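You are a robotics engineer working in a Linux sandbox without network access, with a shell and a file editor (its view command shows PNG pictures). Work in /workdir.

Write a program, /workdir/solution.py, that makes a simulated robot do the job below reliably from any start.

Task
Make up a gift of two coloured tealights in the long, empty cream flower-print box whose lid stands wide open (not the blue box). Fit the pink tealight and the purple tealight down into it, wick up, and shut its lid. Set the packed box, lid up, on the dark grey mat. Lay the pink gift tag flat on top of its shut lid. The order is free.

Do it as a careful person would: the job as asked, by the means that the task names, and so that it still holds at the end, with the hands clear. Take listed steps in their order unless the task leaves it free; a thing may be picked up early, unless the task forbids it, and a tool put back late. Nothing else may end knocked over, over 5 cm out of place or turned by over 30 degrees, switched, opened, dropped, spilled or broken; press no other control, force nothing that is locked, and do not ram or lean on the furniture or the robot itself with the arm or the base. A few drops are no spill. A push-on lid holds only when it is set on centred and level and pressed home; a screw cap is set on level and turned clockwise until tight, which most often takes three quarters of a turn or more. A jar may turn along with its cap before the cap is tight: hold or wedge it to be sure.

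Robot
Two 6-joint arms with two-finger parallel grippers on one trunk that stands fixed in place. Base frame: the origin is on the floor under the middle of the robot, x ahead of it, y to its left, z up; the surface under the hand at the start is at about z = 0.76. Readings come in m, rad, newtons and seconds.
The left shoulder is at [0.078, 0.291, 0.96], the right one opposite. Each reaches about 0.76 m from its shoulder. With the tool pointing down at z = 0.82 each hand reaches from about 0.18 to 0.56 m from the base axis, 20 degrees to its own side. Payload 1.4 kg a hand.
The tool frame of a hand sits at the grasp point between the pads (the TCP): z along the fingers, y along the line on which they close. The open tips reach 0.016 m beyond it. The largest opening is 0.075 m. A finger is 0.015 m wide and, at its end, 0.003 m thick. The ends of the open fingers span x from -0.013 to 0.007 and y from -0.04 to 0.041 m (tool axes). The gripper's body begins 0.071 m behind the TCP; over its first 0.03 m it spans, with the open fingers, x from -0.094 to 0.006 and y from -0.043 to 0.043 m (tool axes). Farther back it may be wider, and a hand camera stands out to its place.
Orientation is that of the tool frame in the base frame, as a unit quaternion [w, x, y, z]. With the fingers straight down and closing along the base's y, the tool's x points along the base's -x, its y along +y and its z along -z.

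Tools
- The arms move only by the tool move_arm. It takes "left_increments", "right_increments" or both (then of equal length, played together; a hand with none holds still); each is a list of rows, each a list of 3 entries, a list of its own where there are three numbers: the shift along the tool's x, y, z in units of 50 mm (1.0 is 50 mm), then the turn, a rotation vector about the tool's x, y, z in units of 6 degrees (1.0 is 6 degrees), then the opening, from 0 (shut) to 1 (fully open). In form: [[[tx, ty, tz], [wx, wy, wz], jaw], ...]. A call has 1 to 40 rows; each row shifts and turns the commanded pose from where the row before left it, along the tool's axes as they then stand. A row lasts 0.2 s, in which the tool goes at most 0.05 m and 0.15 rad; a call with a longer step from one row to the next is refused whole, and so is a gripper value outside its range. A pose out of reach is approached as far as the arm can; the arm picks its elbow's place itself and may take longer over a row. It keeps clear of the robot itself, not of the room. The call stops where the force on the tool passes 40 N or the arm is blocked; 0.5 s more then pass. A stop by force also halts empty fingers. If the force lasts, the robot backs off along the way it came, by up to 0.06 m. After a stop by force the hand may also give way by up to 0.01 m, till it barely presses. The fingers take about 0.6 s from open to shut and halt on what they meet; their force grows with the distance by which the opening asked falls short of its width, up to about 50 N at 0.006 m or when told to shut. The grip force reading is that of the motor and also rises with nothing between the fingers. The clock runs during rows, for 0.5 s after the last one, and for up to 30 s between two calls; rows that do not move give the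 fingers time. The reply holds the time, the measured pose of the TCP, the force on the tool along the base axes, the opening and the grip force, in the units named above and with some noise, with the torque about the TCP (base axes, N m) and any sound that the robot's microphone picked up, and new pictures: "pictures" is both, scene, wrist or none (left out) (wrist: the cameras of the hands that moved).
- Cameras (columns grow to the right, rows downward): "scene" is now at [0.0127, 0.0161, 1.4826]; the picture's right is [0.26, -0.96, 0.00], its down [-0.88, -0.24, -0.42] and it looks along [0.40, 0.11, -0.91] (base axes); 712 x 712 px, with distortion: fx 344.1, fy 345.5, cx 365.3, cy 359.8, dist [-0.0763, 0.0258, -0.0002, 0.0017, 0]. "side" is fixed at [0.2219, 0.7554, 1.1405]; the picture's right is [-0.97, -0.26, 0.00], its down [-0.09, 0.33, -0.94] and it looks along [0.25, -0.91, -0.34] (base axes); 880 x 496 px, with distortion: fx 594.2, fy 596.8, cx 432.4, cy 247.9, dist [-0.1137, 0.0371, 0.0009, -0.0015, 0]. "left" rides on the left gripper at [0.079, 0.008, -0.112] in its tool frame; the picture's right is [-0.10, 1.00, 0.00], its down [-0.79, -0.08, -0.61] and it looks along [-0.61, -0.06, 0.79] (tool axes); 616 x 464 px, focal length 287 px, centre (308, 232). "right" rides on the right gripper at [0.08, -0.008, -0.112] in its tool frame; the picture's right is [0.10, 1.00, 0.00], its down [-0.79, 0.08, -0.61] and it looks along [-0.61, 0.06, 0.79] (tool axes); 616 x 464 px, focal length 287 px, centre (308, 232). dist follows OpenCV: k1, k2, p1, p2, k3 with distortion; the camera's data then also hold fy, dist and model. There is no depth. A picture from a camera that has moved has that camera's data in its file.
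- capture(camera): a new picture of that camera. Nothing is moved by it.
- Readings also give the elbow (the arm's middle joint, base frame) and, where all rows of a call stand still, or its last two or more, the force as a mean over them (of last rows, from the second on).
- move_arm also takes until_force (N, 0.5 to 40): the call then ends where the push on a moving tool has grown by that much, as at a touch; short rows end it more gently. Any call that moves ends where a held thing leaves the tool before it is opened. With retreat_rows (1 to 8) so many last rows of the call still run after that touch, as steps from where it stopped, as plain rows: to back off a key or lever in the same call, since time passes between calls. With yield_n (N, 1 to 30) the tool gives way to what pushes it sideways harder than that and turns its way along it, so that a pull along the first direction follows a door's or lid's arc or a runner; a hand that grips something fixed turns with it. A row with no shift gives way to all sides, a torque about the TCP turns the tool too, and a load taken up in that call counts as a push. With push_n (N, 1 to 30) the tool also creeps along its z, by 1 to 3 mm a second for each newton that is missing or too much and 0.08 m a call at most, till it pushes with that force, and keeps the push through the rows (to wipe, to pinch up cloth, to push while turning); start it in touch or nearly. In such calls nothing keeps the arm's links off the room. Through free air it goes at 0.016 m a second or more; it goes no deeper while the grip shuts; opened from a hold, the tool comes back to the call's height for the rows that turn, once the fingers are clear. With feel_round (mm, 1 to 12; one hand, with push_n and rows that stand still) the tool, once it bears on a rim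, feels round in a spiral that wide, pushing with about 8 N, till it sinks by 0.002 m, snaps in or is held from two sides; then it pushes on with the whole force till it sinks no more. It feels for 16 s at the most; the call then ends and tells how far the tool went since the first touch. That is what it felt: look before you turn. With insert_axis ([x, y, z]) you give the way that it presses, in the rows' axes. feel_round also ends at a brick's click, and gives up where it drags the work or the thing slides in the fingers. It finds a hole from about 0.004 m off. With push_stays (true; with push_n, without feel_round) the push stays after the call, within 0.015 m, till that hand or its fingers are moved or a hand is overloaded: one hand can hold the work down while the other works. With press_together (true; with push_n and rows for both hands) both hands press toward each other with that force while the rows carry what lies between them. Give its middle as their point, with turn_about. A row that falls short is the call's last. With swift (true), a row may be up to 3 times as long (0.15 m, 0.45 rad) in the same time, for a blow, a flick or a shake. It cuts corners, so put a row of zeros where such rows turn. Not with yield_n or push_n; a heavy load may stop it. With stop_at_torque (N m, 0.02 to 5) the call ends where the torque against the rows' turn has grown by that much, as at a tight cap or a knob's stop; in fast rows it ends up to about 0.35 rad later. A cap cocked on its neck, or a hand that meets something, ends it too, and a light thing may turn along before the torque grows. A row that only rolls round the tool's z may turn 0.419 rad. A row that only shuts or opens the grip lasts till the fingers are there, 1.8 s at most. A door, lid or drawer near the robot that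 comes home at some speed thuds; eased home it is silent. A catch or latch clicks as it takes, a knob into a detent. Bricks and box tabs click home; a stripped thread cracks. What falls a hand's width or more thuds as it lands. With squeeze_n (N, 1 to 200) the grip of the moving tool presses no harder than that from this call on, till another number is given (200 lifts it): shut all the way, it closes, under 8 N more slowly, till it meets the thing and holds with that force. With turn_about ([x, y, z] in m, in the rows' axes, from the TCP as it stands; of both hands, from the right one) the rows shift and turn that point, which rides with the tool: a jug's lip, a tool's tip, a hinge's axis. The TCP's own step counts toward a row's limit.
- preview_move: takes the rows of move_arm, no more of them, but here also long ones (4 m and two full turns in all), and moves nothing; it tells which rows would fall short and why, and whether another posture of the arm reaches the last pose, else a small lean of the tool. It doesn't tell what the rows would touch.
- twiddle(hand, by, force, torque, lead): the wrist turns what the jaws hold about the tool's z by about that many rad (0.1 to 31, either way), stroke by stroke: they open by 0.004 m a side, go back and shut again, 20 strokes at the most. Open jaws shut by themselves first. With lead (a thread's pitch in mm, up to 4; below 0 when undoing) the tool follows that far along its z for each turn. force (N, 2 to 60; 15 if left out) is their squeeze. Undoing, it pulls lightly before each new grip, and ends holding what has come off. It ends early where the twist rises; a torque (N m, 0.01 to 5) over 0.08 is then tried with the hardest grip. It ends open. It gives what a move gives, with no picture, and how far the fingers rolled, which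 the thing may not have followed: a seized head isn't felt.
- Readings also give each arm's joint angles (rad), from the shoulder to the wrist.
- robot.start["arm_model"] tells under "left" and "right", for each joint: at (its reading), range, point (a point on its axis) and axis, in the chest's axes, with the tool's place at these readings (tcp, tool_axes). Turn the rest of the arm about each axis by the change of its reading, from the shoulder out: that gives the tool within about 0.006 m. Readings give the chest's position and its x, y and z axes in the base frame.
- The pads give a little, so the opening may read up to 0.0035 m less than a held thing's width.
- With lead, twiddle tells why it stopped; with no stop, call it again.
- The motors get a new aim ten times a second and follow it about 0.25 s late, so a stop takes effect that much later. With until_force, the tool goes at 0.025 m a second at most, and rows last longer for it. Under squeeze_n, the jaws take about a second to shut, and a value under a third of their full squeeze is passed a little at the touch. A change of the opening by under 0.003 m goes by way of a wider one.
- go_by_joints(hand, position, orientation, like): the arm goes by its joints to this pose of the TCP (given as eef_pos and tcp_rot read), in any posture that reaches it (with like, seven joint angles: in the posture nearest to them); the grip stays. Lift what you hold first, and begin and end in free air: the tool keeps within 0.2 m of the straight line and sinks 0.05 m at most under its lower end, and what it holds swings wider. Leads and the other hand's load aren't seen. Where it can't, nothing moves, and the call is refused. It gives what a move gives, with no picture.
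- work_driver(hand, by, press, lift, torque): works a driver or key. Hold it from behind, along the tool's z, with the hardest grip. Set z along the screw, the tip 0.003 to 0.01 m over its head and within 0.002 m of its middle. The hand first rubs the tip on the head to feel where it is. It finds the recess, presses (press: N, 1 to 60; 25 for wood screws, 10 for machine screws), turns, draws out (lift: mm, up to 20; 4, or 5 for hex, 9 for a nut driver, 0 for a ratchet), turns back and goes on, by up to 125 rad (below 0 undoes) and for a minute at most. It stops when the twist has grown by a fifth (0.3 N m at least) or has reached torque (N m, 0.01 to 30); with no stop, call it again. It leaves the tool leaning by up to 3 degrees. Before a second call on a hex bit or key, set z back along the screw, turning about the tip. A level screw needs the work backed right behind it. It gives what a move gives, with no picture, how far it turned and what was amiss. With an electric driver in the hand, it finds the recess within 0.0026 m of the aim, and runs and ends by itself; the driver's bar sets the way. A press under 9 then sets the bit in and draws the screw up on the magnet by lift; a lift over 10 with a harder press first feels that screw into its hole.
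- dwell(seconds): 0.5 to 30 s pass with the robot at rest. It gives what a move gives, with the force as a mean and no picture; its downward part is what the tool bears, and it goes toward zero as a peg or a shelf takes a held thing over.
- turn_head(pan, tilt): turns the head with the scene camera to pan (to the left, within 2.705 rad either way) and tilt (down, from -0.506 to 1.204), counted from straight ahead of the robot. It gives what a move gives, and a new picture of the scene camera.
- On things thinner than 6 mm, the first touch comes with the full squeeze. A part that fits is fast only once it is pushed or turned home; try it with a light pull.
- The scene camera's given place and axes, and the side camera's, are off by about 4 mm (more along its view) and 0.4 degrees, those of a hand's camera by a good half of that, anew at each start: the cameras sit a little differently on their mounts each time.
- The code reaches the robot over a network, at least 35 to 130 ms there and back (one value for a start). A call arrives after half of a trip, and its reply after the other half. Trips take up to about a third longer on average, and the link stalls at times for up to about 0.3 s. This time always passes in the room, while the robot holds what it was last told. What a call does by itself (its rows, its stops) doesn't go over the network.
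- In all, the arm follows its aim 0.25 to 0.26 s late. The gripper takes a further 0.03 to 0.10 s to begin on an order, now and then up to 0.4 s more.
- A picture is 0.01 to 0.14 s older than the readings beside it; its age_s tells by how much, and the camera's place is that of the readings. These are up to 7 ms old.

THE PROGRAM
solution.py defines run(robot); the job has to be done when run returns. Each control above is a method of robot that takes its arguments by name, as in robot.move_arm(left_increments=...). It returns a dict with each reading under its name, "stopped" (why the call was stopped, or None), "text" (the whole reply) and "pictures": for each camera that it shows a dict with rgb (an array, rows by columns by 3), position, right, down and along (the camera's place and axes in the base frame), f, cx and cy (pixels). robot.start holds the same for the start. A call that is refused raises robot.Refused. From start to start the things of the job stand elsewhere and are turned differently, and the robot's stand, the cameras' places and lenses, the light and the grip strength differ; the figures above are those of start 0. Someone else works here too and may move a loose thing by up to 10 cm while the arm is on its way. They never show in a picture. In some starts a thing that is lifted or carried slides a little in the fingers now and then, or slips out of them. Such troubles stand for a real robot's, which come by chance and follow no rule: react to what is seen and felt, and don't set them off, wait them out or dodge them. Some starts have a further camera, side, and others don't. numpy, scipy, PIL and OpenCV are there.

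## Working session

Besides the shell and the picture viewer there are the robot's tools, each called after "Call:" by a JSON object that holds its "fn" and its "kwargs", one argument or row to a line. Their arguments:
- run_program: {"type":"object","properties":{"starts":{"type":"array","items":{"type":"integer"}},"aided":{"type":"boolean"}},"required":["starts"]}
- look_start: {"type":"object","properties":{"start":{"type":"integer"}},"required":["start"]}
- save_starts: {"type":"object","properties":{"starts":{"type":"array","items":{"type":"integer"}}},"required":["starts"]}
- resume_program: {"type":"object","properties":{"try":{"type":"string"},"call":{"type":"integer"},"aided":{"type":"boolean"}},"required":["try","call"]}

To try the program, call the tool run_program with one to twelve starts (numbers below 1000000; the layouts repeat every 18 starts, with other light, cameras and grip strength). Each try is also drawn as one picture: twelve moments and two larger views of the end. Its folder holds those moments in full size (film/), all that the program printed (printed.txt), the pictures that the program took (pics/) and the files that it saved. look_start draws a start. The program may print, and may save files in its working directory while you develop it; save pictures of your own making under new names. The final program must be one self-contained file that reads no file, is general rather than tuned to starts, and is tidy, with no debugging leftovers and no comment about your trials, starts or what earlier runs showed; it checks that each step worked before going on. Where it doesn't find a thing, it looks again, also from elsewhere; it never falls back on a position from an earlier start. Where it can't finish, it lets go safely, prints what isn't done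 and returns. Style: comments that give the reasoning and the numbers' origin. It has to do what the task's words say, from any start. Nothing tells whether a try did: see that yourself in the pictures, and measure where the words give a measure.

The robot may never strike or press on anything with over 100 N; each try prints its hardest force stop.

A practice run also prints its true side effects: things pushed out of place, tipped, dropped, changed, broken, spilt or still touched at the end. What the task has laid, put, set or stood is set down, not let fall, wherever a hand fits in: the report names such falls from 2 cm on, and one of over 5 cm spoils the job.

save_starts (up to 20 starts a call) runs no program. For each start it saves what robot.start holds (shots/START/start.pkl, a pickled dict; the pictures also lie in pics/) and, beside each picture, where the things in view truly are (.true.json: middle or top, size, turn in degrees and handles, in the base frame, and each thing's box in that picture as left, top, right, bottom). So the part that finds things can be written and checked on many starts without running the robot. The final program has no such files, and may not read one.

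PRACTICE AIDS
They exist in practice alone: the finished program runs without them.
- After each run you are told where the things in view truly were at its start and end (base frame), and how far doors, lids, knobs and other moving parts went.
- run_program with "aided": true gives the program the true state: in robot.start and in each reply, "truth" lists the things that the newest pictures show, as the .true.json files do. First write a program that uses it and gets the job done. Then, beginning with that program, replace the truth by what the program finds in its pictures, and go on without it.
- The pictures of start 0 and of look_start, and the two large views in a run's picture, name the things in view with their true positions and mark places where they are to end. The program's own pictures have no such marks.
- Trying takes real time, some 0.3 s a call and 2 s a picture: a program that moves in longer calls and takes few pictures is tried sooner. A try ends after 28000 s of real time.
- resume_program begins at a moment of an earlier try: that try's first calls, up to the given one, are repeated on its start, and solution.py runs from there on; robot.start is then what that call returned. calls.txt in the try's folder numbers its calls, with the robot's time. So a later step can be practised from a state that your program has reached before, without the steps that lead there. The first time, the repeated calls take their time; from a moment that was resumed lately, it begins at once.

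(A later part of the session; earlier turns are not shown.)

```bash
cd /workdir && cat src/b_vision.py
```

```text
# ---------------------------------------------------------------------------------------------
# What the things look like. A thing's frame is at the middle of its foot.
# ---------------------------------------------------------------------------------------------

def lid_frame(angle):
    """In the box's frame. The lid lies along its own y; its flaps hang along -z."""
    return pose(HINGE, X * angle)


def outline(kind, eye, lid):
    """The straight edges of a thing as (from, to, on_lid).

    eye is the camera in the thing's frame. All but the box's edges run anticlockwise as seen
    from above, so that the thing lies to their left.
    """
    if kind in LIGHTS:
        angles = np.linspace(0, 2 * math.pi, 33)
        # Corners a little outside the circle put each chord's middle on it.
        radius = WAX_RADIUS / math.cos(math.pi / 32)
        ring = [(radius * math.cos(a), radius * math.sin(a), LIGHT_HEIGHT) for a in angles]
        return [(a, b, False) for a, b in zip(ring, ring[1:])]
    length, width, height = {"mat": MAT, "tag": TAG, "box": (BOX[0] - WALL, BOX[1] - WALL, BOX[2])}[kind]
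    corners = np.array([(1, -1, 0), (1, 1, 0), (-1, 1, 0), (-1, -1, 0)]) * (length / 2, width / 2, 0)
    edges = []
    for a, b in zip(corners, np.roll(corners, -1, axis=0)):
        along = (b - a) / np.linalg.norm(b - a)
        side_seen = (eye - a) @ np.cross(along, Z) > 0
        if kind == "mat":                       # dark all over, so only its silhouette shows
            rise = 0.0004 if side_seen else height - 0.0004     # its edges are a little rounded
            edges.append((a + Z * rise, b + Z * rise, False))
        elif kind == "tag":                     # two of its corners are clipped by 12 mm
            edges.append((a + along * 0.013 + Z * height, b - along * 0.013 + Z * height, False))
        else:
            if not (along[0] > 0.5 and side_seen and lid > 1):  # from behind, the fold is too faint
                edges.append((a + Z * height, b + Z * height, False))
            if side_seen:
                out = np.cross(along, Z) * WALL / 2
                edges.append((a + out, b + out, False))
    if kind == "box":
        end = length / 2
        edges += [((-end, LID_WIDTH, 0), (end, LID_WIDTH, 0), True),
                  ((0.008 - end, LID_WIDTH - WALL, -FLAP), (end - 0.008, LID_WIDTH - WALL, -FLAP), True),
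                  ((end, 0, 0), (end, LID_WIDTH, 0), True), ((-end, 0, 0), (-end, LID_WIDTH, 0), True)]
    return edges


def sample_edges(edges, spacing):
    """Points along edges, the edges' directions there, and which points ride on the lid."""
    points, directions, on_lid = [], [], []
    for a, b, moves in edges:
        a, b = np.array(a, float), np.array(b, float)
        length = np.linalg.norm(b - a)
        count = max(1, round(length / spacing))
        points += [a + (b - a) * (i + 0.5) / count for i in range(count)]
        directions += [(b - a) / length] * count
        on_lid += [moves] * count
    return np.array(points), np.array(directions), np.array(on_lid)


def with_lid(points, on_lid, angle):
    return np.where(on_lid[:, None], apply(lid_frame(angle), points), points)


def thing_points(kind, lid):
    """Points round a thing's foot and along its upper edges."""
    points, _, on_lid = sample_edges(outline(kind, Z, lid), 0.01)
    return np.vstack([with_lid(points, on_lid, lid), points[~on_lid] * (1, 1, 0)])


def blocks(kind, lid):
    """A thing as solid blocks (frame, half sizes), for telling what hides what."""
    if kind in LIGHTS:      # three narrow blocks, turned against each other, stand for the disc
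        half = (LIGHT_RADIUS, LIGHT_RADIUS / 2, LIGHT_HEIGHT / 2)
        return [(pose(Z * half[2], Z * a * DEG), half) for a in (0, 60, 120)]
    if kind != "box":
        half = np.array(MAT if kind == "mat" else TAG) / 2
        return [(pose(Z * half[2]), half)]
    a, b, c, thin = (BOX[0] - WALL) / 2, (BOX[1] - WALL) / 2, BOX[2] / 2, 1e-4
    result = [(pose(), (a, b, thin)),
              (lid_frame(lid) @ pose(Y * LID_WIDTH / 2), (a, LID_WIDTH / 2, thin)),
              (lid_frame(lid) @ pose((0, LID_WIDTH - WALL, -FLAP / 2)), (a, thin, FLAP / 2))]
    for sign in (1, -1):
        result += [(pose((0, sign * b, c)), (a, thin, c)), (pose((sign * a, 0, c)), (thin, b, c)),
                   (lid_frame(lid) @ pose((sign * (a - WALL), 0.021, -FLAP / 2)), (thin, 0.016, FLAP / 2))]
    return result


def behind(frame, half, eye, points):
    """Which points a block hides from the eye. A point on the block's near face is not hidden."""
    eye, points = apply(inverse(frame), eye), apply(inverse(frame), points)
    rays = points - eye + 1e-12
    crossings = np.stack([(-np.array(half) - eye) / rays, (np.array(half) - eye) / rays])
    enter, leave = crossings.min(axis=0).max(axis=1), crossings.max(axis=0).min(axis=1)
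    return (enter < leave) & (enter > 0) & ((1 - enter) * np.linalg.norm(rays, axis=1) > 0.003)


def finger_outline(opening):
    """The silhouette of both fingertips in the tool's frame, as the hand's camera shows it."""
    edges = []
    for sign in (1, -1):
        corners = [(x, sign * (opening / 2 + y), z) for x, y, z in FINGER_CORNERS][::sign]
        edges += [(a, b, False) for a, b in zip(corners, corners[1:])]
    return edges


def ramp(value, zero, one):
    return np.clip((value - zero) / (one - zero), 0, 1)


class View:
    """One picture, with the arm's joint readings and opening if a hand's camera took it."""

    def __init__(self, camera, picture, q=None, opening=None):
        self.camera, self.q, self.opening = camera, q, opening
        self.given = np.eye(4)
        self.given[:3] = np.column_stack([picture[k] for k in ("right", "down", "along", "position")])
        self.focal = np.array([picture["f"], picture.get("fy", picture["f"])])
        self.centre = np.array([picture["cx"], picture["cy"]]) - 0.5    # to pixel middles
        self.lens = picture.get("dist", np.zeros(5))
        self.rgb = cv2.GaussianBlur(np.asarray(picture["rgb"], np.float32), (0, 0), 0.7)
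        self.clear = np.ones(self.rgb.shape[:2], np.float32)
        if q is not None:
            self.hide_gripper()
        self.weigh_colours()

    def hide_gripper(self):
        """The fingers and the body, traced in the hand's picture with a margin of some pixels."""
        half = self.opening / FULL_OPENING
        for sign in (1, -1):
            finger = [(76 * half - 18, 174), (76 * half + 22, 174), (160 * half + 110, 300),
                      (160 * half + 110, 464), (60 * half - 22, 464)]
            cv2.fillPoly(self.clear, [np.int32([(308 + sign * u, v) for u, v in finger])], 0)
        self.clear[310:, 80:540] = 0

    def weigh_colours(self):
        """Log brightness, redness and blueness against the white desk.

        That takes out each camera's exposure and cast. The desk is what is bright, and of that
        the less blue part, since the grid pad is lavender.
        """
        logs = np.log(self.rgb + 6)
        planes = np.dstack([logs.mean(axis=2), logs[..., 0] - logs[..., 1], logs[..., 2] - logs[..., 1]])
        x, y = np.meshgrid(np.arange(0.15, 0.75, 0.008), np.arange(-0.55, 0.55, 0.008))
        pixels = self.project(self.given, np.column_stack([x.ravel(), y.ravel(), x.ravel() * 0 + TABLE]))
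        desk = self.pick(planes, pixels)[self.pick(self.clear, pixels) > 0.99]
        if len(desk) < 50:
            desk = planes[::4, ::4].reshape(-1, 3)
        desk = desk[desk[:, 0] >= np.percentile(desk[:, 0], 55)]
        white = np.median(desk[:, 0]), np.median(desk[:, 1]), np.percentile(desk[:, 2], 35)
        self.bright, self.red, self.blue = np.moveaxis(planes - np.float32(white), 2, 0)

    def project(self, camera_pose, points):
        local = apply(inverse(camera_pose), points)
        flat = local[..., :2] / np.maximum(local[..., 2:], 1e-3)
        x, y = flat[..., 0], flat[..., 1]
        k1, k2, p1, p2, k3 = self.lens
        r2 = np.minimum(x * x + y * y, 4)       # the lens model holds only within the picture
        scale = 1 + r2 * (k1 + r2 * (k2 + r2 * k3)) + 2 * (p1 * y + p2 * x)
        return np.stack([x * scale + p2 * r2, y * scale + p1 * r2], axis=-1) * self.focal + self.centre

    @staticmethod
    def pick(image, pixels):
        """The image's values at these pixels; 0 outside it."""
        grid = np.float32(np.clip(pixels, -9, 9999))
        values = cv2.remap(image, grid.reshape(-1, grid.shape[-2], 2), None, cv2.INTER_LINEAR)
        return values.reshape(grid.shape[:-1] + image.shape[2:])

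    def likeness(self, kind):
        """From 0 to 1, how well each pixel has the thing's colour.

        Measured (bright, red, blue): mat (-0.8, -0.06, 0.05), pink wax (0, 0.14, 0.08), tag
        (0, 0.19, 0.08), purple wax (-0.15, 0.03, 0.16), the box's flap (-0.16, 0.03, -0.04).
        Not wanted: grid pad (0, -0.02, 0.05), peach paper (-0.1, 0.09, -0.07), and the pink ink
        pad, which is far redder. Shade darkens the wax and deepens its colour.
        """
        bright, red, blue = self.bright, self.red, self.blue
        if kind == "mat":
            like = (ramp(bright, -0.4, -0.55) * ramp(bright, -1.6, -1.3) * ramp(blue - red, 0, 0.04)
                    * ramp(red, -0.25, -0.17))
        elif kind == "purple":
            like = ramp(blue, 0.07, 0.11) * ramp(red, -0.04, -0.01) * ramp(blue - red, 0.02, 0.06)
        elif kind == "box":
            like = (ramp(red - blue, 0.02, 0.06) * ramp(red - blue, 0.25, 0.18) * ramp(red, -0.03, 0)
                    * ramp(bright, -0.65, -0.45))
        else:
            like = (ramp(red, 0.05, 0.09) * ramp(red, 0.45, 0.35) * ramp(blue, -0.03, 0.01)
                    * ramp(red - blue, -0.03, 0.01))
        return np.float32(like * (1 if kind == "mat" else ramp(bright, -1.3, -1.0)) * self.clear)

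    def bare(self, camera_pose, spot, size):
        """Whether the desk is plain white for size round a spot: no edge, no colour, no pad."""
        x, y = np.meshgrid(*[np.arange(-size, size, 0.003)] * 2)
        pixels = self.project(camera_pose, apply(spot, np.dstack([x, y, x * 0])))
        bright, red, blue = (cv2.blur(self.pick(plane, pixels), (2, 2)) for plane in (self.bright, self.red, self.blue))
        plain = (bright > -0.4) & (np.hypot(*np.gradient(bright)) < 0.03) & (np.hypot(red, blue) < 0.045)
        return bool(plain[np.hypot(x, y) < size].all())

    def find_edges(self, kind, pixels, normals, reach):
        """How far along each normal the best edge lies, within reach pixels; NaN if there is none.

        The normals point into the thing, which is darker, redder or bluer than what is round it.
        The box is seen against all sorts of things, so there any change of colour counts.
        """
        steps = np.arange(-reach - 1, reach + 1.01, 0.25)
        lines = pixels[:, None] + steps[None, :, None] * normals[:, None]
        grey = self.rgb.mean(axis=2)
        image = {"box": self.rgb, "mat": -grey, "fingers": -grey,
                 "purple": self.rgb[..., 2] - self.rgb[..., 1]}.get(kind, self.rgb[..., 0] - self.rgb[..., 1])
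        image, sideways = np.ascontiguousarray(image), normals[:, None, ::-1] * (1, -1)
        profile = np.mean([self.pick(image, lines + sideways * k) for k in (-1.5, 0, 1.5)], axis=0)
        slope = profile[:, 4:] - profile[:, :-4]                # grey levels per pixel
        if kind == "box":
            slope = np.sqrt((slope ** 2).mean(axis=2))
        steps = steps[2:-2]
        peak = (slope[:, 1:-1] >= slope[:, :-2]) & (slope[:, 1:-1] > slope[:, 2:])
        steps, slope = steps[1:-1], slope[:, 1:-1] * peak
        best = (slope * (1 - 0.5 * (steps / (reach + 1)) ** 2)).argmax(axis=1)
        least = {"mat": 10, "fingers": 10, "box": 4}.get(kind, 2.5)     # well over the grain
        return np.where(slope[np.arange(len(best)), best] > least, steps[best], np.nan)


def search(view, camera_pose, kind, centre, reach, foot, lid, count=3):
    """The likeliest places (score, pose) of an upright thing within reach of centre.

    The picture is laid out flat at the heights of the thing's template points; the template is
    then tried at every cell and heading. Coloured things are that colour inside and not round
    about. The box is its long edges, and a flap of plain cream card, which no other box has.
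    """
    step, margin = (0.0025 if reach > 0.2 else 0.0015), 0.11
    pad = round(margin / step)
    size = 2 * round(reach / step) + 1
    ticks = (np.arange(size + 2 * pad) - pad - size // 2) * step
    cells = np.dstack(np.meshgrid(centre[0] + ticks, centre[1] + ticks, indexing="ij"))
    like, layers = view.likeness(kind), {}

    def layer(height):
        if height not in layers:
            pixels = view.project(camera_pose, np.dstack([cells, np.full(cells.shape[:2], foot + height)]))
            grey = cv2.GaussianBlur(view.pick(view.bright, pixels), (0, 0), 0.6)
            seen = cv2.erode(view.pick(view.clear, pixels), np.ones((5, 5)))
            layers[height] = view.pick(like, pixels), [g * seen for g in np.gradient(grey)]
        return layers[height]

    template = []       # point, what counts there (0: colour, 1: edge along x, 2: along y), weight
    if kind == "box":
        end, side, tip = BOX[0] / 2, BOX[1] / 2, apply(lid_frame(lid), Y * LID_WIDTH)
        flap = apply(lid_frame(lid), (0, LID_WIDTH, -FLAP))
        for x in np.linspace(-0.072, 0.072, 10):
            template += [(point + X * x, 1, 0.015) for point in (Y * side + Z * BOX[2], tip, flap)]
            template += [(X * x + HINGE, 1, 0.005), (X * x + (tip + flap) / 2, 0, 0.02)]
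        for x in (-end, end):
            template += [((x, y, BOX[2]), 2, 0.03) for y in (-0.01, 0.002, 0.014)]
            template += [(X * x + (tip + flap) / 2, 2, 0.06), (X * x * 1.15 + (tip + flap) / 2, 0, -0.06)]
            template += [(point + X * x * 1.15, 1, -0.03) for point in (Y * side + Z * BOX[2], tip)]
        headings = np.arange(0, 360, 3) * DEG
    elif kind in LIGHTS:
        for a in np.arange(12) * 30 * DEG:
            template += [((r * math.cos(a), r * math.sin(a), LIGHT_HEIGHT), 0, weight / 12)
                         for r, weight in ((0.007, 0.4), (0.0135, 0.6), (0.025, -1.3))]
        headings = [0.0]
    else:
        length, width, height = MAT if kind == "mat" else TAG
        for grow, weight in ((-0.016, 0.35), (-0.005, 0.65), (0.006, -1.0)):
            corners = np.array([(1, -1), (1, 1), (-1, 1), (-1, -1)]) * (length / 2 + grow, width / 2 + grow)
            corners = np.column_stack([corners, [height] * 4])
            ring = sample_edges([(a, b, False) for a, b in zip(corners, np.roll(corners, -1, axis=0))], 0.02)[0]
            template += [(point, 0, weight / len(ring)) for point in ring]
        headings = np.arange(0, 180, 4) * DEG

    best, best_heading = np.full((size, size), -1, np.float32), np.zeros((size, size))
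    for heading in headings:
        cos, sin, maps = math.cos(heading), math.sin(heading), {}
        score = np.zeros((size, size), np.float32)
        for (x, y, z), what, weight in template:
            key = round(z, 3), what
            if key not in maps:
                colour, (gx, gy) = layer(key[0])
                if what:    # a clean edge changes by 0.08 a cell or more across and not along
                    across, along = np.abs(gy * cos - gx * sin), np.abs(gx * cos + gy * sin)
                    colour = np.clip((across - along if what == 1 else along - across) / 0.08, 0, 1)
                maps[key] = colour
            i, j = pad + round((x * cos - y * sin) / step), pad + round((x * sin + y * cos) / step)
            score += weight * maps[key][i:i + size, j:j + size]
        best_heading[score > best] = heading
        best = np.maximum(best, score)
    found = []
    for _ in range(count):
        i, j = np.unravel_index(best.argmax(), best.shape)
        found.append((float(best[i, j]), pose((*cells[i + pad, j + pad], foot), Z * best_heading[i, j])))
        cv2.circle(best, (int(j), int(i)), round(0.008 / step if kind == "box" else 0.02 / step), -1, -1)
    return found


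# ---------------------------------------------------------------------------------------------
# The filter: the arms' errors, the cameras' mounts and the things' poses in one state
# ---------------------------------------------------------------------------------------------

# Spreads before anything is seen. Arm: six joint offsets (the tool is "2 to 6 degrees" off), the
# shoulder's shift and tilt, the sag of three joints under the arm's weight, and a last shift and
# turn for the play in the gears, which holds only near one posture.
ARM_SPREAD = [0.03] * 6 + [0.006] * 3 + [0.015] * 2 + [0.012] * 3 + [0.0008] * 3 + [0.004] * 3
PLAY = slice(14, 20)
HAND_MOUNT_SPREAD = [0.002, 0.002, 0.003] + [0.003] * 3
MOUNT_SPREAD = {"scene": [0.004, 0.004, 0.006] + [0.007] * 3,
                "left": HAND_MOUNT_SPREAD, "right": HAND_MOUNT_SPREAD}

Fit = namedtuple("Fit", "world support seen surprise")


class World:
    """What is believed. A thing's state is a small shift and turn from its anchor, and a lid angle."""

    def __init__(self):
        parts = {("arm", side): ARM_SPREAD for side in SIDES}
        parts.update({("mount", camera): spread for camera, spread in MOUNT_SPREAD.items()})
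        parts.update({name: [0] * 7 for name in THINGS})
        self.index, start = {}, 0
        for key, spread in parts.items():
            self.index[key] = np.arange(start, start + len(spread))
            start += len(spread)
        self.state = np.zeros(start)
        self.cov = np.diag(np.concatenate(list(parts.values())) ** 2)
        self.anchor = {}        # in the base frame; for a held thing in its holder's tool frame
        self.holder = {}
        self.last_q = {}

    def fork(self):
        return copy.deepcopy(self)

    def part(self, key):
        return self.state[self.index[key]]

    # ----- arms and cameras

    def joint_errors(self, side, q):
        """Offsets, and sag in proportion to each joint's lever (0.3 m counts as one)."""
        errors = self.part(("arm", side))
        hand = 0.17 * math.sin(q[1] + q[2] + q[3])
        forearm = hand + FOREARM * math.sin(q[1] + q[2] - FOREARM_BEND)
        levers = np.array([forearm + UPPER_ARM * math.sin(q[1]) - 0.35, forearm - 0.2, hand]) / 0.3
        return errors[:6] + np.concatenate([[0], errors[11:14] * levers, [0, 0]])

    def shoulder_error(self, side):
        errors = self.part(("arm", side))
        return pose(shoulder(side) + errors[6:9], (*errors[9:11], 0)) @ pose(-shoulder(side))

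    def play(self, side):
        errors = self.part(("arm", side))[PLAY]
        return pose(errors[:3], errors[3:])

    def tool(self, side, q):
        """Where the tool truly is at these readings."""
        return self.shoulder_error(side) @ forward(side, q + self.joint_errors(side, q)) @ self.play(side)

    def readings(self, side, tool):
        """The readings at which the tool truly has this pose, and the reach to spare."""
        q, spare = backward(side, inverse(self.shoulder_error(side)) @ tool @ inverse(self.play(side)))
        return q - self.joint_errors(side, q - self.joint_errors(side, q)), spare

    def camera(self, view):
        errors = self.part(("mount", view.camera))
        frame = view.given
        if view.q is not None:
            frame = self.tool(view.camera, view.q) @ inverse(forward(view.camera, view.q)) @ frame
        return frame @ pose(errors[:3], errors[3:])

    def note_posture(self, side, q):
        """The play is forgotten as the joints move on: most of it within half a radian."""
        keep = math.exp(-np.linalg.norm(q - self.last_q.get(side, q)) / 0.4)
        index = self.index["arm", side][PLAY]
        self.state[index] *= keep
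        self.cov[index] *= keep
        self.cov[:, index] *= keep
        self.cov[index, index] += (1 - keep ** 2) * np.array(ARM_SPREAD[PLAY]) ** 2
        self.last_q[side] = q

    # ----- things

    def put(self, name, frame, spread, lid=None, holder=None):
        """Believe a thing to be at frame, give or take spread (shift, turn and lid, in its axes)."""
        index = self.index[name]
        self.state[index] = [0] * 6 + [self.lid if lid is None else lid]
        self.cov[index], self.cov[:, index] = 0, 0
        self.cov[index, index] = np.array(spread) ** 2 * ([1] * 5 + [name not in LIGHTS, name == "box"])
        self.anchor[name] = frame
        self.holder[name] = holder

    def forget(self, name):
        self.anchor.pop(name, None)
        self.holder.pop(name, None)

    @property
    def lid(self):
        return self.part("box")[6]

    def hold(self, name):
        """A thing's pose in the frame of its anchor's parent: the base, or the tool that holds it."""
        state = self.part(name)
        return self.anchor[name] @ pose(state[:3], state[3:6])

    def thing(self, name):
        side = self.holder[name]
        return self.hold(name) if side is None else self.tool(side, self.last_q[side]) @ self.hold(name)

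    def gap(self, points, skip=None):
        """The least distance from these points to a thing that lies on the desk.

        An open lid gives way at a touch, so it counts as standing at its stop.
        """
        least, lid = 1.0, LID_STOP if self.lid > 100 * DEG else self.lid
        for name in self.anchor:
            if name != skip and self.holder[name] is None:
                local = apply(inverse(self.thing(name)), points)
                if np.linalg.norm(local, axis=1).min() < 0.15:      # no thing is so large
                    for frame, half in blocks(name, lid):
                        outside = np.maximum(np.abs(apply(inverse(frame), local)) - half, 0)
                        least = min(least, np.linalg.norm(outside, axis=1).min())
        return least

    def hidden(self, view, points, name):
        """Which of these points of one thing lie outside the picture or behind something."""
        camera = self.camera(view)
        result = view.pick(view.clear, view.project(camera, points)) < 0.99
        result |= behind(pose(Z * CHEST_HEIGHT), (0.165, 0.39, 0.02), camera[:3, 3], points)
        for other in self.anchor:
            if other != name or name == "box":
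                for frame, half in blocks(other, self.lid):
                    grown = np.array(half) + (0 if other == name else (0.002, 0.002, 0))
                    result |= behind(self.thing(other) @ frame, grown, camera[:3, 3], points)
        return result

    def fit(self, view, name, reaches, start=None):
        """Pull a copy of the belief onto a thing's edges (an iterated Kalman update).

        reaches are the ever shorter distances, in pixels, within which edges are sought. start
        is another pose of the thing to begin from. The result tells the share of the expected
        edge points that were found, how many those were, and how far the belief had to bend
        (squared, in standard deviations).
        """
        world = self.fork()
        active = [self.index["mount", view.camera]]
        if name != "fingers":
            active.append(self.index[name])
            if view.q is not None and self.holder[name] is None:
                active.append(self.index["arm", view.camera])
        active = np.concatenate(active)
        active = active[self.cov[active, active] > 0]
        if start is not None:
            offset = inverse(self.anchor[name]) @ start
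            world.state[self.index[name][:6]] = *offset[:3, 3], *turn_of(offset)

        def frame():
            return world.tool(view.camera, view.q) if name == "fingers" else world.thing(name)

        def pixels(points, on_lid):
            return view.project(world.camera(view), apply(frame(), with_lid(points, on_lid, world.lid)))

        if name == "fingers":
            points, directions, on_lid = sample_edges(finger_outline(view.opening), 0.0015)
        else:
            eye = apply(inverse(frame()), world.camera(view)[:3, 3])
            points, directions, on_lid = sample_edges(outline(name, eye, world.lid), 0.004)
            seen = ~world.hidden(view, apply(frame(), with_lid(points, on_lid, world.lid)), name)
            points, directions, on_lid = points[seen], directions[seen], on_lid[seen]
        if len(points) < 10 or not reaches:
            return Fit(self, 0.0, len(points), 0.0)
        # Neighbouring points share their errors: all of them together count as some eight
        # measurements of 0.35 pixels each.
        variance = 0.35 ** 2 * len(points) / 8
        prior = self.cov[np.ix_(active, active)]
        for reach in reaches:
            here = pixels(points, on_lid)
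            tangents = pixels(points + directions * 1e-4, on_lid) - here
            normals = tangents[:, ::-1] * (1, -1) / np.linalg.norm(tangents, axis=1)[:, None]
            gaps = view.find_edges(name, here, normals, reach)
            found = np.isfinite(gaps)
            targets = here + normals * np.nan_to_num(gaps)[:, None]
            slopes = np.zeros((len(points), len(active)))
            for column, k in enumerate(active):
                world.state[k] += 1e-4
                slopes[:, column] = ((pixels(points, on_lid) - here) * normals).sum(axis=1) / 1e-4
                world.state[k] -= 1e-4
            aims = np.nan_to_num(gaps) + slopes @ (world.state - self.state)[active]
            misses = np.nan_to_num(gaps)
            for scale in (reach, reach / 2, reach / 3):     # stray edges lose their weight
                weights = found / variance / (1 + (misses / max(scale, 0.8)) ** 2) ** 2
                information = slopes.T @ (slopes * weights[:, None])
                system = np.eye(len(active)) + information @ prior
                pull = np.linalg.solve(system, slopes.T @ (weights * aims))
                misses = aims - slopes @ prior @ pull
            world.state = self.state + self.cov[:, active] @ pull
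        world.cov = self.cov - self.cov[:, active] @ np.linalg.solve(system, information) @ self.cov[active]
        world.cov = (world.cov + world.cov.T) / 2
        misses = ((targets - pixels(points, on_lid)) * normals).sum(axis=1)
        met = found & (np.abs(misses) < 1.3)
        # A long thing that has slid lengthwise still meets its long edges, so its ends count apart.
        ends = np.abs(directions[:, 0]) < 0.5
        support = min(met.mean(), met[ends].mean() + 0.2 if ends.sum() > 5 else 1)
        return Fit(world, support, len(points), pull @ prior @ pull)



    def blur(self, view, name):
        """By how many pixels a thing's middle may be off in this view (one standard deviation)."""
        active = np.flatnonzero(self.cov.diagonal() > 0)

        def middle():
            return view.project(self.camera(view), self.thing(name)[:3, 3])

        here, slopes = middle(), np.zeros((2, len(self.state)))
        for k in active:
            self.state[k] += 1e-4
            slopes[:, k] = (middle() - here) / 1e-4
            self.state[k] -= 1e-4
        return math.sqrt(np.trace(slopes @ self.cov @ slopes.T))
```

```bash
cd /workdir && cat src/c_motion.py
```

```text
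# ---------------------------------------------------------------------------------------------
# Moving one arm
# ---------------------------------------------------------------------------------------------

class Setback(Exception):
    """A step did not go as planned. The hands are freed and the desk is looked at afresh."""


class Arm:
    """Drives an arm along joint readings, ahead of its friction."""

    # By how much each joint trails its command, measured by moving it to and fro.
    FRICTION = np.array([0.003, 0.012, 0.009, 0.006, 0.005, 0.005])

    def __init__(self, robot, side):
        self.robot, self.side = robot, side
        self.read(robot.start)
        self.command = self.q
        self.jaw = 1.0
        self.heard = ""

    def read(self, reply):
        self.q = backward(self.side, read_pose(reply, self.side))[0]
        self.opening = reply[self.side + "_grip_width"]

    def send(self, rows, **options):
        for first in range(0, len(rows), 40):
            reply = self.robot.move_arm(**{self.side + "_increments": rows[first:first + 40]}, **options)
            self.read(reply)
            self.heard += str(reply.get("heard", ""))
            if reply["stopped"]:
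                self.command = self.q
                raise Setback(f"the {self.side} arm stopped: {reply['stopped']}")
        return reply

    def grip(self, opening, **options):
        """Five still rows give the jaws the second that they take under a squeeze."""
        self.jaw = float(min(opening / FULL_OPENING, 1))
        self.send([[[0, 0, 0], [0, 0, 0], self.jaw]] * 5, **options)

    def follow(self, path, pressing=False):
        """Each joint's command leads it by three quarters of its friction, which never overshoots."""
        limit = 1.2 * self.FRICTION
        lead, stuck = np.clip(self.command - self.q, -limit, limit), self.q
        rows, last = [], forward(self.side, self.command)
        for q in path:
            way = np.sign(q - stuck) * (np.abs(q - stuck) > 0.0025)
            lead = np.where(way, way * np.maximum(0.75 * self.FRICTION, way * lead), lead)
            stuck = np.where(way, q, stuck)
            for tool in between(last, forward(self.side, q + lead), 0.048):
                step, last = inverse(last) @ tool, tool
                rows.append([(step[:3, 3] / 0.05).tolist(), (turn_of(step) / (6 * DEG)).tolist(), self.jaw])
        self.send(rows)
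        self.command = path[-1] + lead
        if not pressing:    # in free air, half of what is missing is taken for sag and not for friction
            self.command = self.q + np.clip((self.command - self.q + lead) / 2, -limit, limit)


# ---------------------------------------------------------------------------------------------
# Choosing a hand, a grip and a place
# ---------------------------------------------------------------------------------------------

# tool: the tool's pose in the thing's frame. The jaws come at opening, hold width and let go
# to release. press is how far the tips are driven on into the desk.
Grip = namedtuple("Grip", "tool opening width release squeeze press cost")
# place: the thing's pose in its parent's frame (None: the base). approach: the shift from there
# to where the hand first stops and looks.
Goal = namedtuple("Goal", "parent place approach cost")

LOOK_HEIGHT = 0.06      # over a grasp, the whole thing shows between and before the fingers
NEAR_HEIGHT = 0.022     # over a grasp or a goal, nothing touches yet
LANDING = 0.034         # tealights at this distance from the box's middle leave room for the fingers
INSERT_TILT = 28 * DEG


def grips_for(name, lid):
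    """A lean gives reach; the costs prefer the leans at which the hand is farthest from trouble."""
    if name in LIGHTS:      # at half its height, so that the tips stay off the box's floor
        return [Grip(hand_pose((0.004 * math.tan(lean * DEG), 0, 0.007), 0, lean * DEG),
                     0.054, 2 * LIGHT_RADIUS, 0.0465, 12, 0, ((lean - 15) / 30) ** 2)
                for lean in range(0, 41, 5)]
    if name == "tag":       # 1 mm thick: the tips must sweep the desk, nearly flat on it
        return [Grip(hand_pose((x, 0, 0.0054 * math.sin(lean * DEG)), 0, lean * DEG), 0.066, TAG[1], 0.062,
                     10, 0.004, (lean / 10) ** 2 + (x / 0.025) ** 2)
                for x in (-0.018, 0, 0.018) for lean in (0, 5, 10)]
    if lid < 20 * DEG:
        return [Grip(hand_pose((x, 0, 0.007), yaw, lean * DEG), 0.062, BOX[1], 0.056, 10, 0, (x / 0.06) ** 2)
                for x in (-0.06, 0, 0.06) for yaw in (0, math.pi) for lean in (0, 15, 30)]
    # The open box is pinched by an end wall, farther from the lid the more the hand leans.
    return [Grip(hand_pose((end * (BOX[0] - WALL) / 2, lean * 0.00016, 0.007), 90 * DEG, lean * DEG),
                 0.021, WALL, 0.018, 20, 0, ((lean - 15) / 25) ** 2)
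            for end in (1, -1) for lean in range(5, 36, 5)]


def turns_for(name):
    """The turns about its own upright that leave a thing the same."""
    step = 15 if name in LIGHTS else 180 if name == "tag" else 360
    return [pose(turn=Z * angle * DEG) for angle in range(0, 360, step)]


def light_goals(landings):
    """A tealight has 1 mm of play a side, less than the arm's error.

    Tilted along the box, its round low edge enters first and centres it between the walls.
    It is let go 3 mm over the floor and settles 20 mm beyond that edge.
    """
    return [Goal("box", pose((x - high * 0.020, 0.001, 0.004), -Y * high * INSERT_TILT)
                 @ pose(X * high * LIGHT_RADIUS, Z * turn * DEG), np.array([0, 0.02, 0.04]), 0)
            for x in landings for high in (1, -1) for turn in (90, -90)]


def tag_goals():
    """Along the lid, so that the fingers pass down on both sides of the box."""
    return [Goal("box", pose((x, 0, HINGE[2]), Z * turn), Z * 0.035, (x / 0.02) ** 2)
            for x in (-0.015, 0, 0.015) for turn in (0, math.pi)]


def place_of(world, goal):
    """A goal's place in the base frame, and the shift to its approach."""
    parent = np.eye(4) if goal.parent is None else world.thing(goal.parent)
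    return parent @ goal.place, parent[:3, :3] @ goal.approach


def strain(world, side, *tools):
    """How near these poses come to the arm's limits; infinite where one is too near for corrections."""
    worst = 0
    for tool in tools:
        q, spare = world.readings(side, tool)
        room = min((q - JOINT_LOW).min(), (JOINT_HIGH - q).min())
        gap = body_gap(side, q) if spare > 0.006 and room > 0.06 else 0
        if gap < 0.012:
            return math.inf
        worst = max(worst, 0.008 / spare + 0.06 / room + 0.008 / gap)
    return worst


def best_way(world, side, name, ways, opening):
    """Of the ways (tool, shift to its approach, cost, label) the least cost and its label.

    The fingers must keep 1.5 mm from whatever else is there, and had better keep more.
    """
    ranked = [(cost + strain(world, side, tool, shifted(tool, approach)), k)
              for k, (tool, approach, cost, _) in enumerate(ways)]
    best = math.inf, None
    for cost, k in sorted(ranked):
        if cost >= best[0]:
            break
        gap = world.gap(apply(ways[k][0], hand_points(opening)), skip=name)
        if gap > 0.0015 and cost + 0.003 / gap < best[0]:
            best = cost + 0.003 / gap, ways[k][3]
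    return best


def best_take(world, side, name, grip):
    """The cost, and the tool's pose in the thing's frame."""
    place = world.thing(name)
    return best_way(world, side, name, [(place @ turn @ grip.tool, Z * LOOK_HEIGHT, grip.cost, turn @ grip.tool)
                                        for turn in turns_for(name)], grip.opening)


def best_put(world, side, name, grip, goals):
    """The cost, and the goal."""
    places = [place_of(world, goal) for goal in goals]
    return best_way(world, side, name, [(place @ grip.tool, approach, goal.cost, goal)
                                        for goal, (place, approach) in zip(goals, places)], grip.release)


def takes_for(world, name):
    """Every (cost, side, grip, tool in the thing's frame) by which a thing can be taken."""
    options = [(side, grip, best_take(world, side, name, grip))
               for side in SIDES for grip in grips_for(name, world.lid)]
    return [(cost, side, grip, tool) for side, grip, (cost, tool) in options if cost < math.inf]


def best_carry(world, name, takes, goals):
    """The least cost of taking a thing and putting it at one of the goals, and that take."""
    best = math.inf, None
    for take in sorted(takes, key=lambda take: take[0]):
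        if take[0] < best[0]:
            cost = take[0] + best_put(world, take[1], name, take[2], goals)[0]
            if cost < best[0]:
                best = cost, take
    return best


# Where one fingertip of the wide open hand goes to shut the lid: forward and up from the hinge. It
# comes down behind the lid's stop, follows the lid round at 26 mm and presses 4 mm into its top.
LID_PATH = np.array([(0, -40, 60), (0, -40, 14), (0, -29, 14), (0, -14, 23), (0, 0, 26), (0, 13, 23),
                     (0, 22, 15), (0, 26, 8), (0, 27, 3), (0, 27, -3)]) * 0.001


def best_lid_hand(world):
    """The cost, the side, and the tool's pose in the box's frame with that fingertip at the hinge."""
    box, best = world.thing("box"), (math.inf, None, None)
    for side, x, yaw, lean in itertools.product(SIDES, (0, -0.03, 0.03), (0, math.pi), (5, 15, 25)):
        tool = hand_pose(HINGE + (x, FULL_OPENING / 2, 0.0054 * math.sin(lean * DEG)), yaw, lean * DEG)
        cost = (strain(world, side, *(box @ shifted(tool, LID_PATH[k]) for k in (0, 1, -1)))
                + (x / 0.05) ** 2 + (lean / 40) ** 2)
        if cost < best[0]:
            best = cost, side, tool
    return best


def box_goals(world, loose):
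    """The box's headings on the mat, each costed by the work that remains there.

    A loose thing that no one hand can both take and put needs a stop on the way, which counts
    as much as a very awkward pose.
    """
    takes = {name: takes_for(world, name) for name in loose}
    goals = []
    for heading in np.arange(0, 360, 15) * DEG:
        goal = Goal("mat", pose(Z * MAT[2], Z * heading), Z * 0.03, 0.3 * abs(math.sin(heading)))
        future, place = world.fork(), place_of(world, goal)[0]
        future.forget("mat")
        if future.gap(apply(place, thing_points("box", world.lid)), skip="box") < 0.006:
            continue
        future = world.fork()
        future.put("box", place, [0] * 7)
        cost = goal.cost + (best_lid_hand(future)[0] if world.lid > 20 * DEG else 0)
        for name in loose:
            if cost < math.inf:
                future.put("box", place, [0] * 7, lid=0 if name == "tag" else world.lid)
                places = tag_goals() if name == "tag" else light_goals((LANDING, -LANDING))
                if distance(world.thing(name), place) < 0.17:       # the box may get in the way
                    takes[name] = takes_for(future, name)
                direct = best_carry(future, name, takes[name], places)[0]
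                anyhow = [(4, side, grip, None) for side in SIDES for grip in grips_for(name, 0)[::2]]
                cost += direct if direct < math.inf else best_carry(future, name, anyhow, places)[0]
        if cost < math.inf:
            goals.append(goal._replace(cost=cost))
    return goals


def viewpoints(world, side, point, height):
    """(joint readings, tool) from which the hand's camera has a point before the fingers."""
    found = []
    for yaw, lean, away in itertools.product(range(-150, 181, 30), (-10, 5, 20, 35), (0.09, 0.13, 0.2)):
        # That ray lies 25 degrees over the camera's axis, clear of the fingers.
        tool = hand_pose(point, yaw * DEG, lean * DEG) @ pose((0.22 * away - 0.052, 0, TIP - away))
        if apply(tool, hand_points(FULL_OPENING))[:, 2].min() > TABLE + height and strain(world, side, tool) < 1:
            found.append((world.readings(side, tool)[0], tool))
    return found
```

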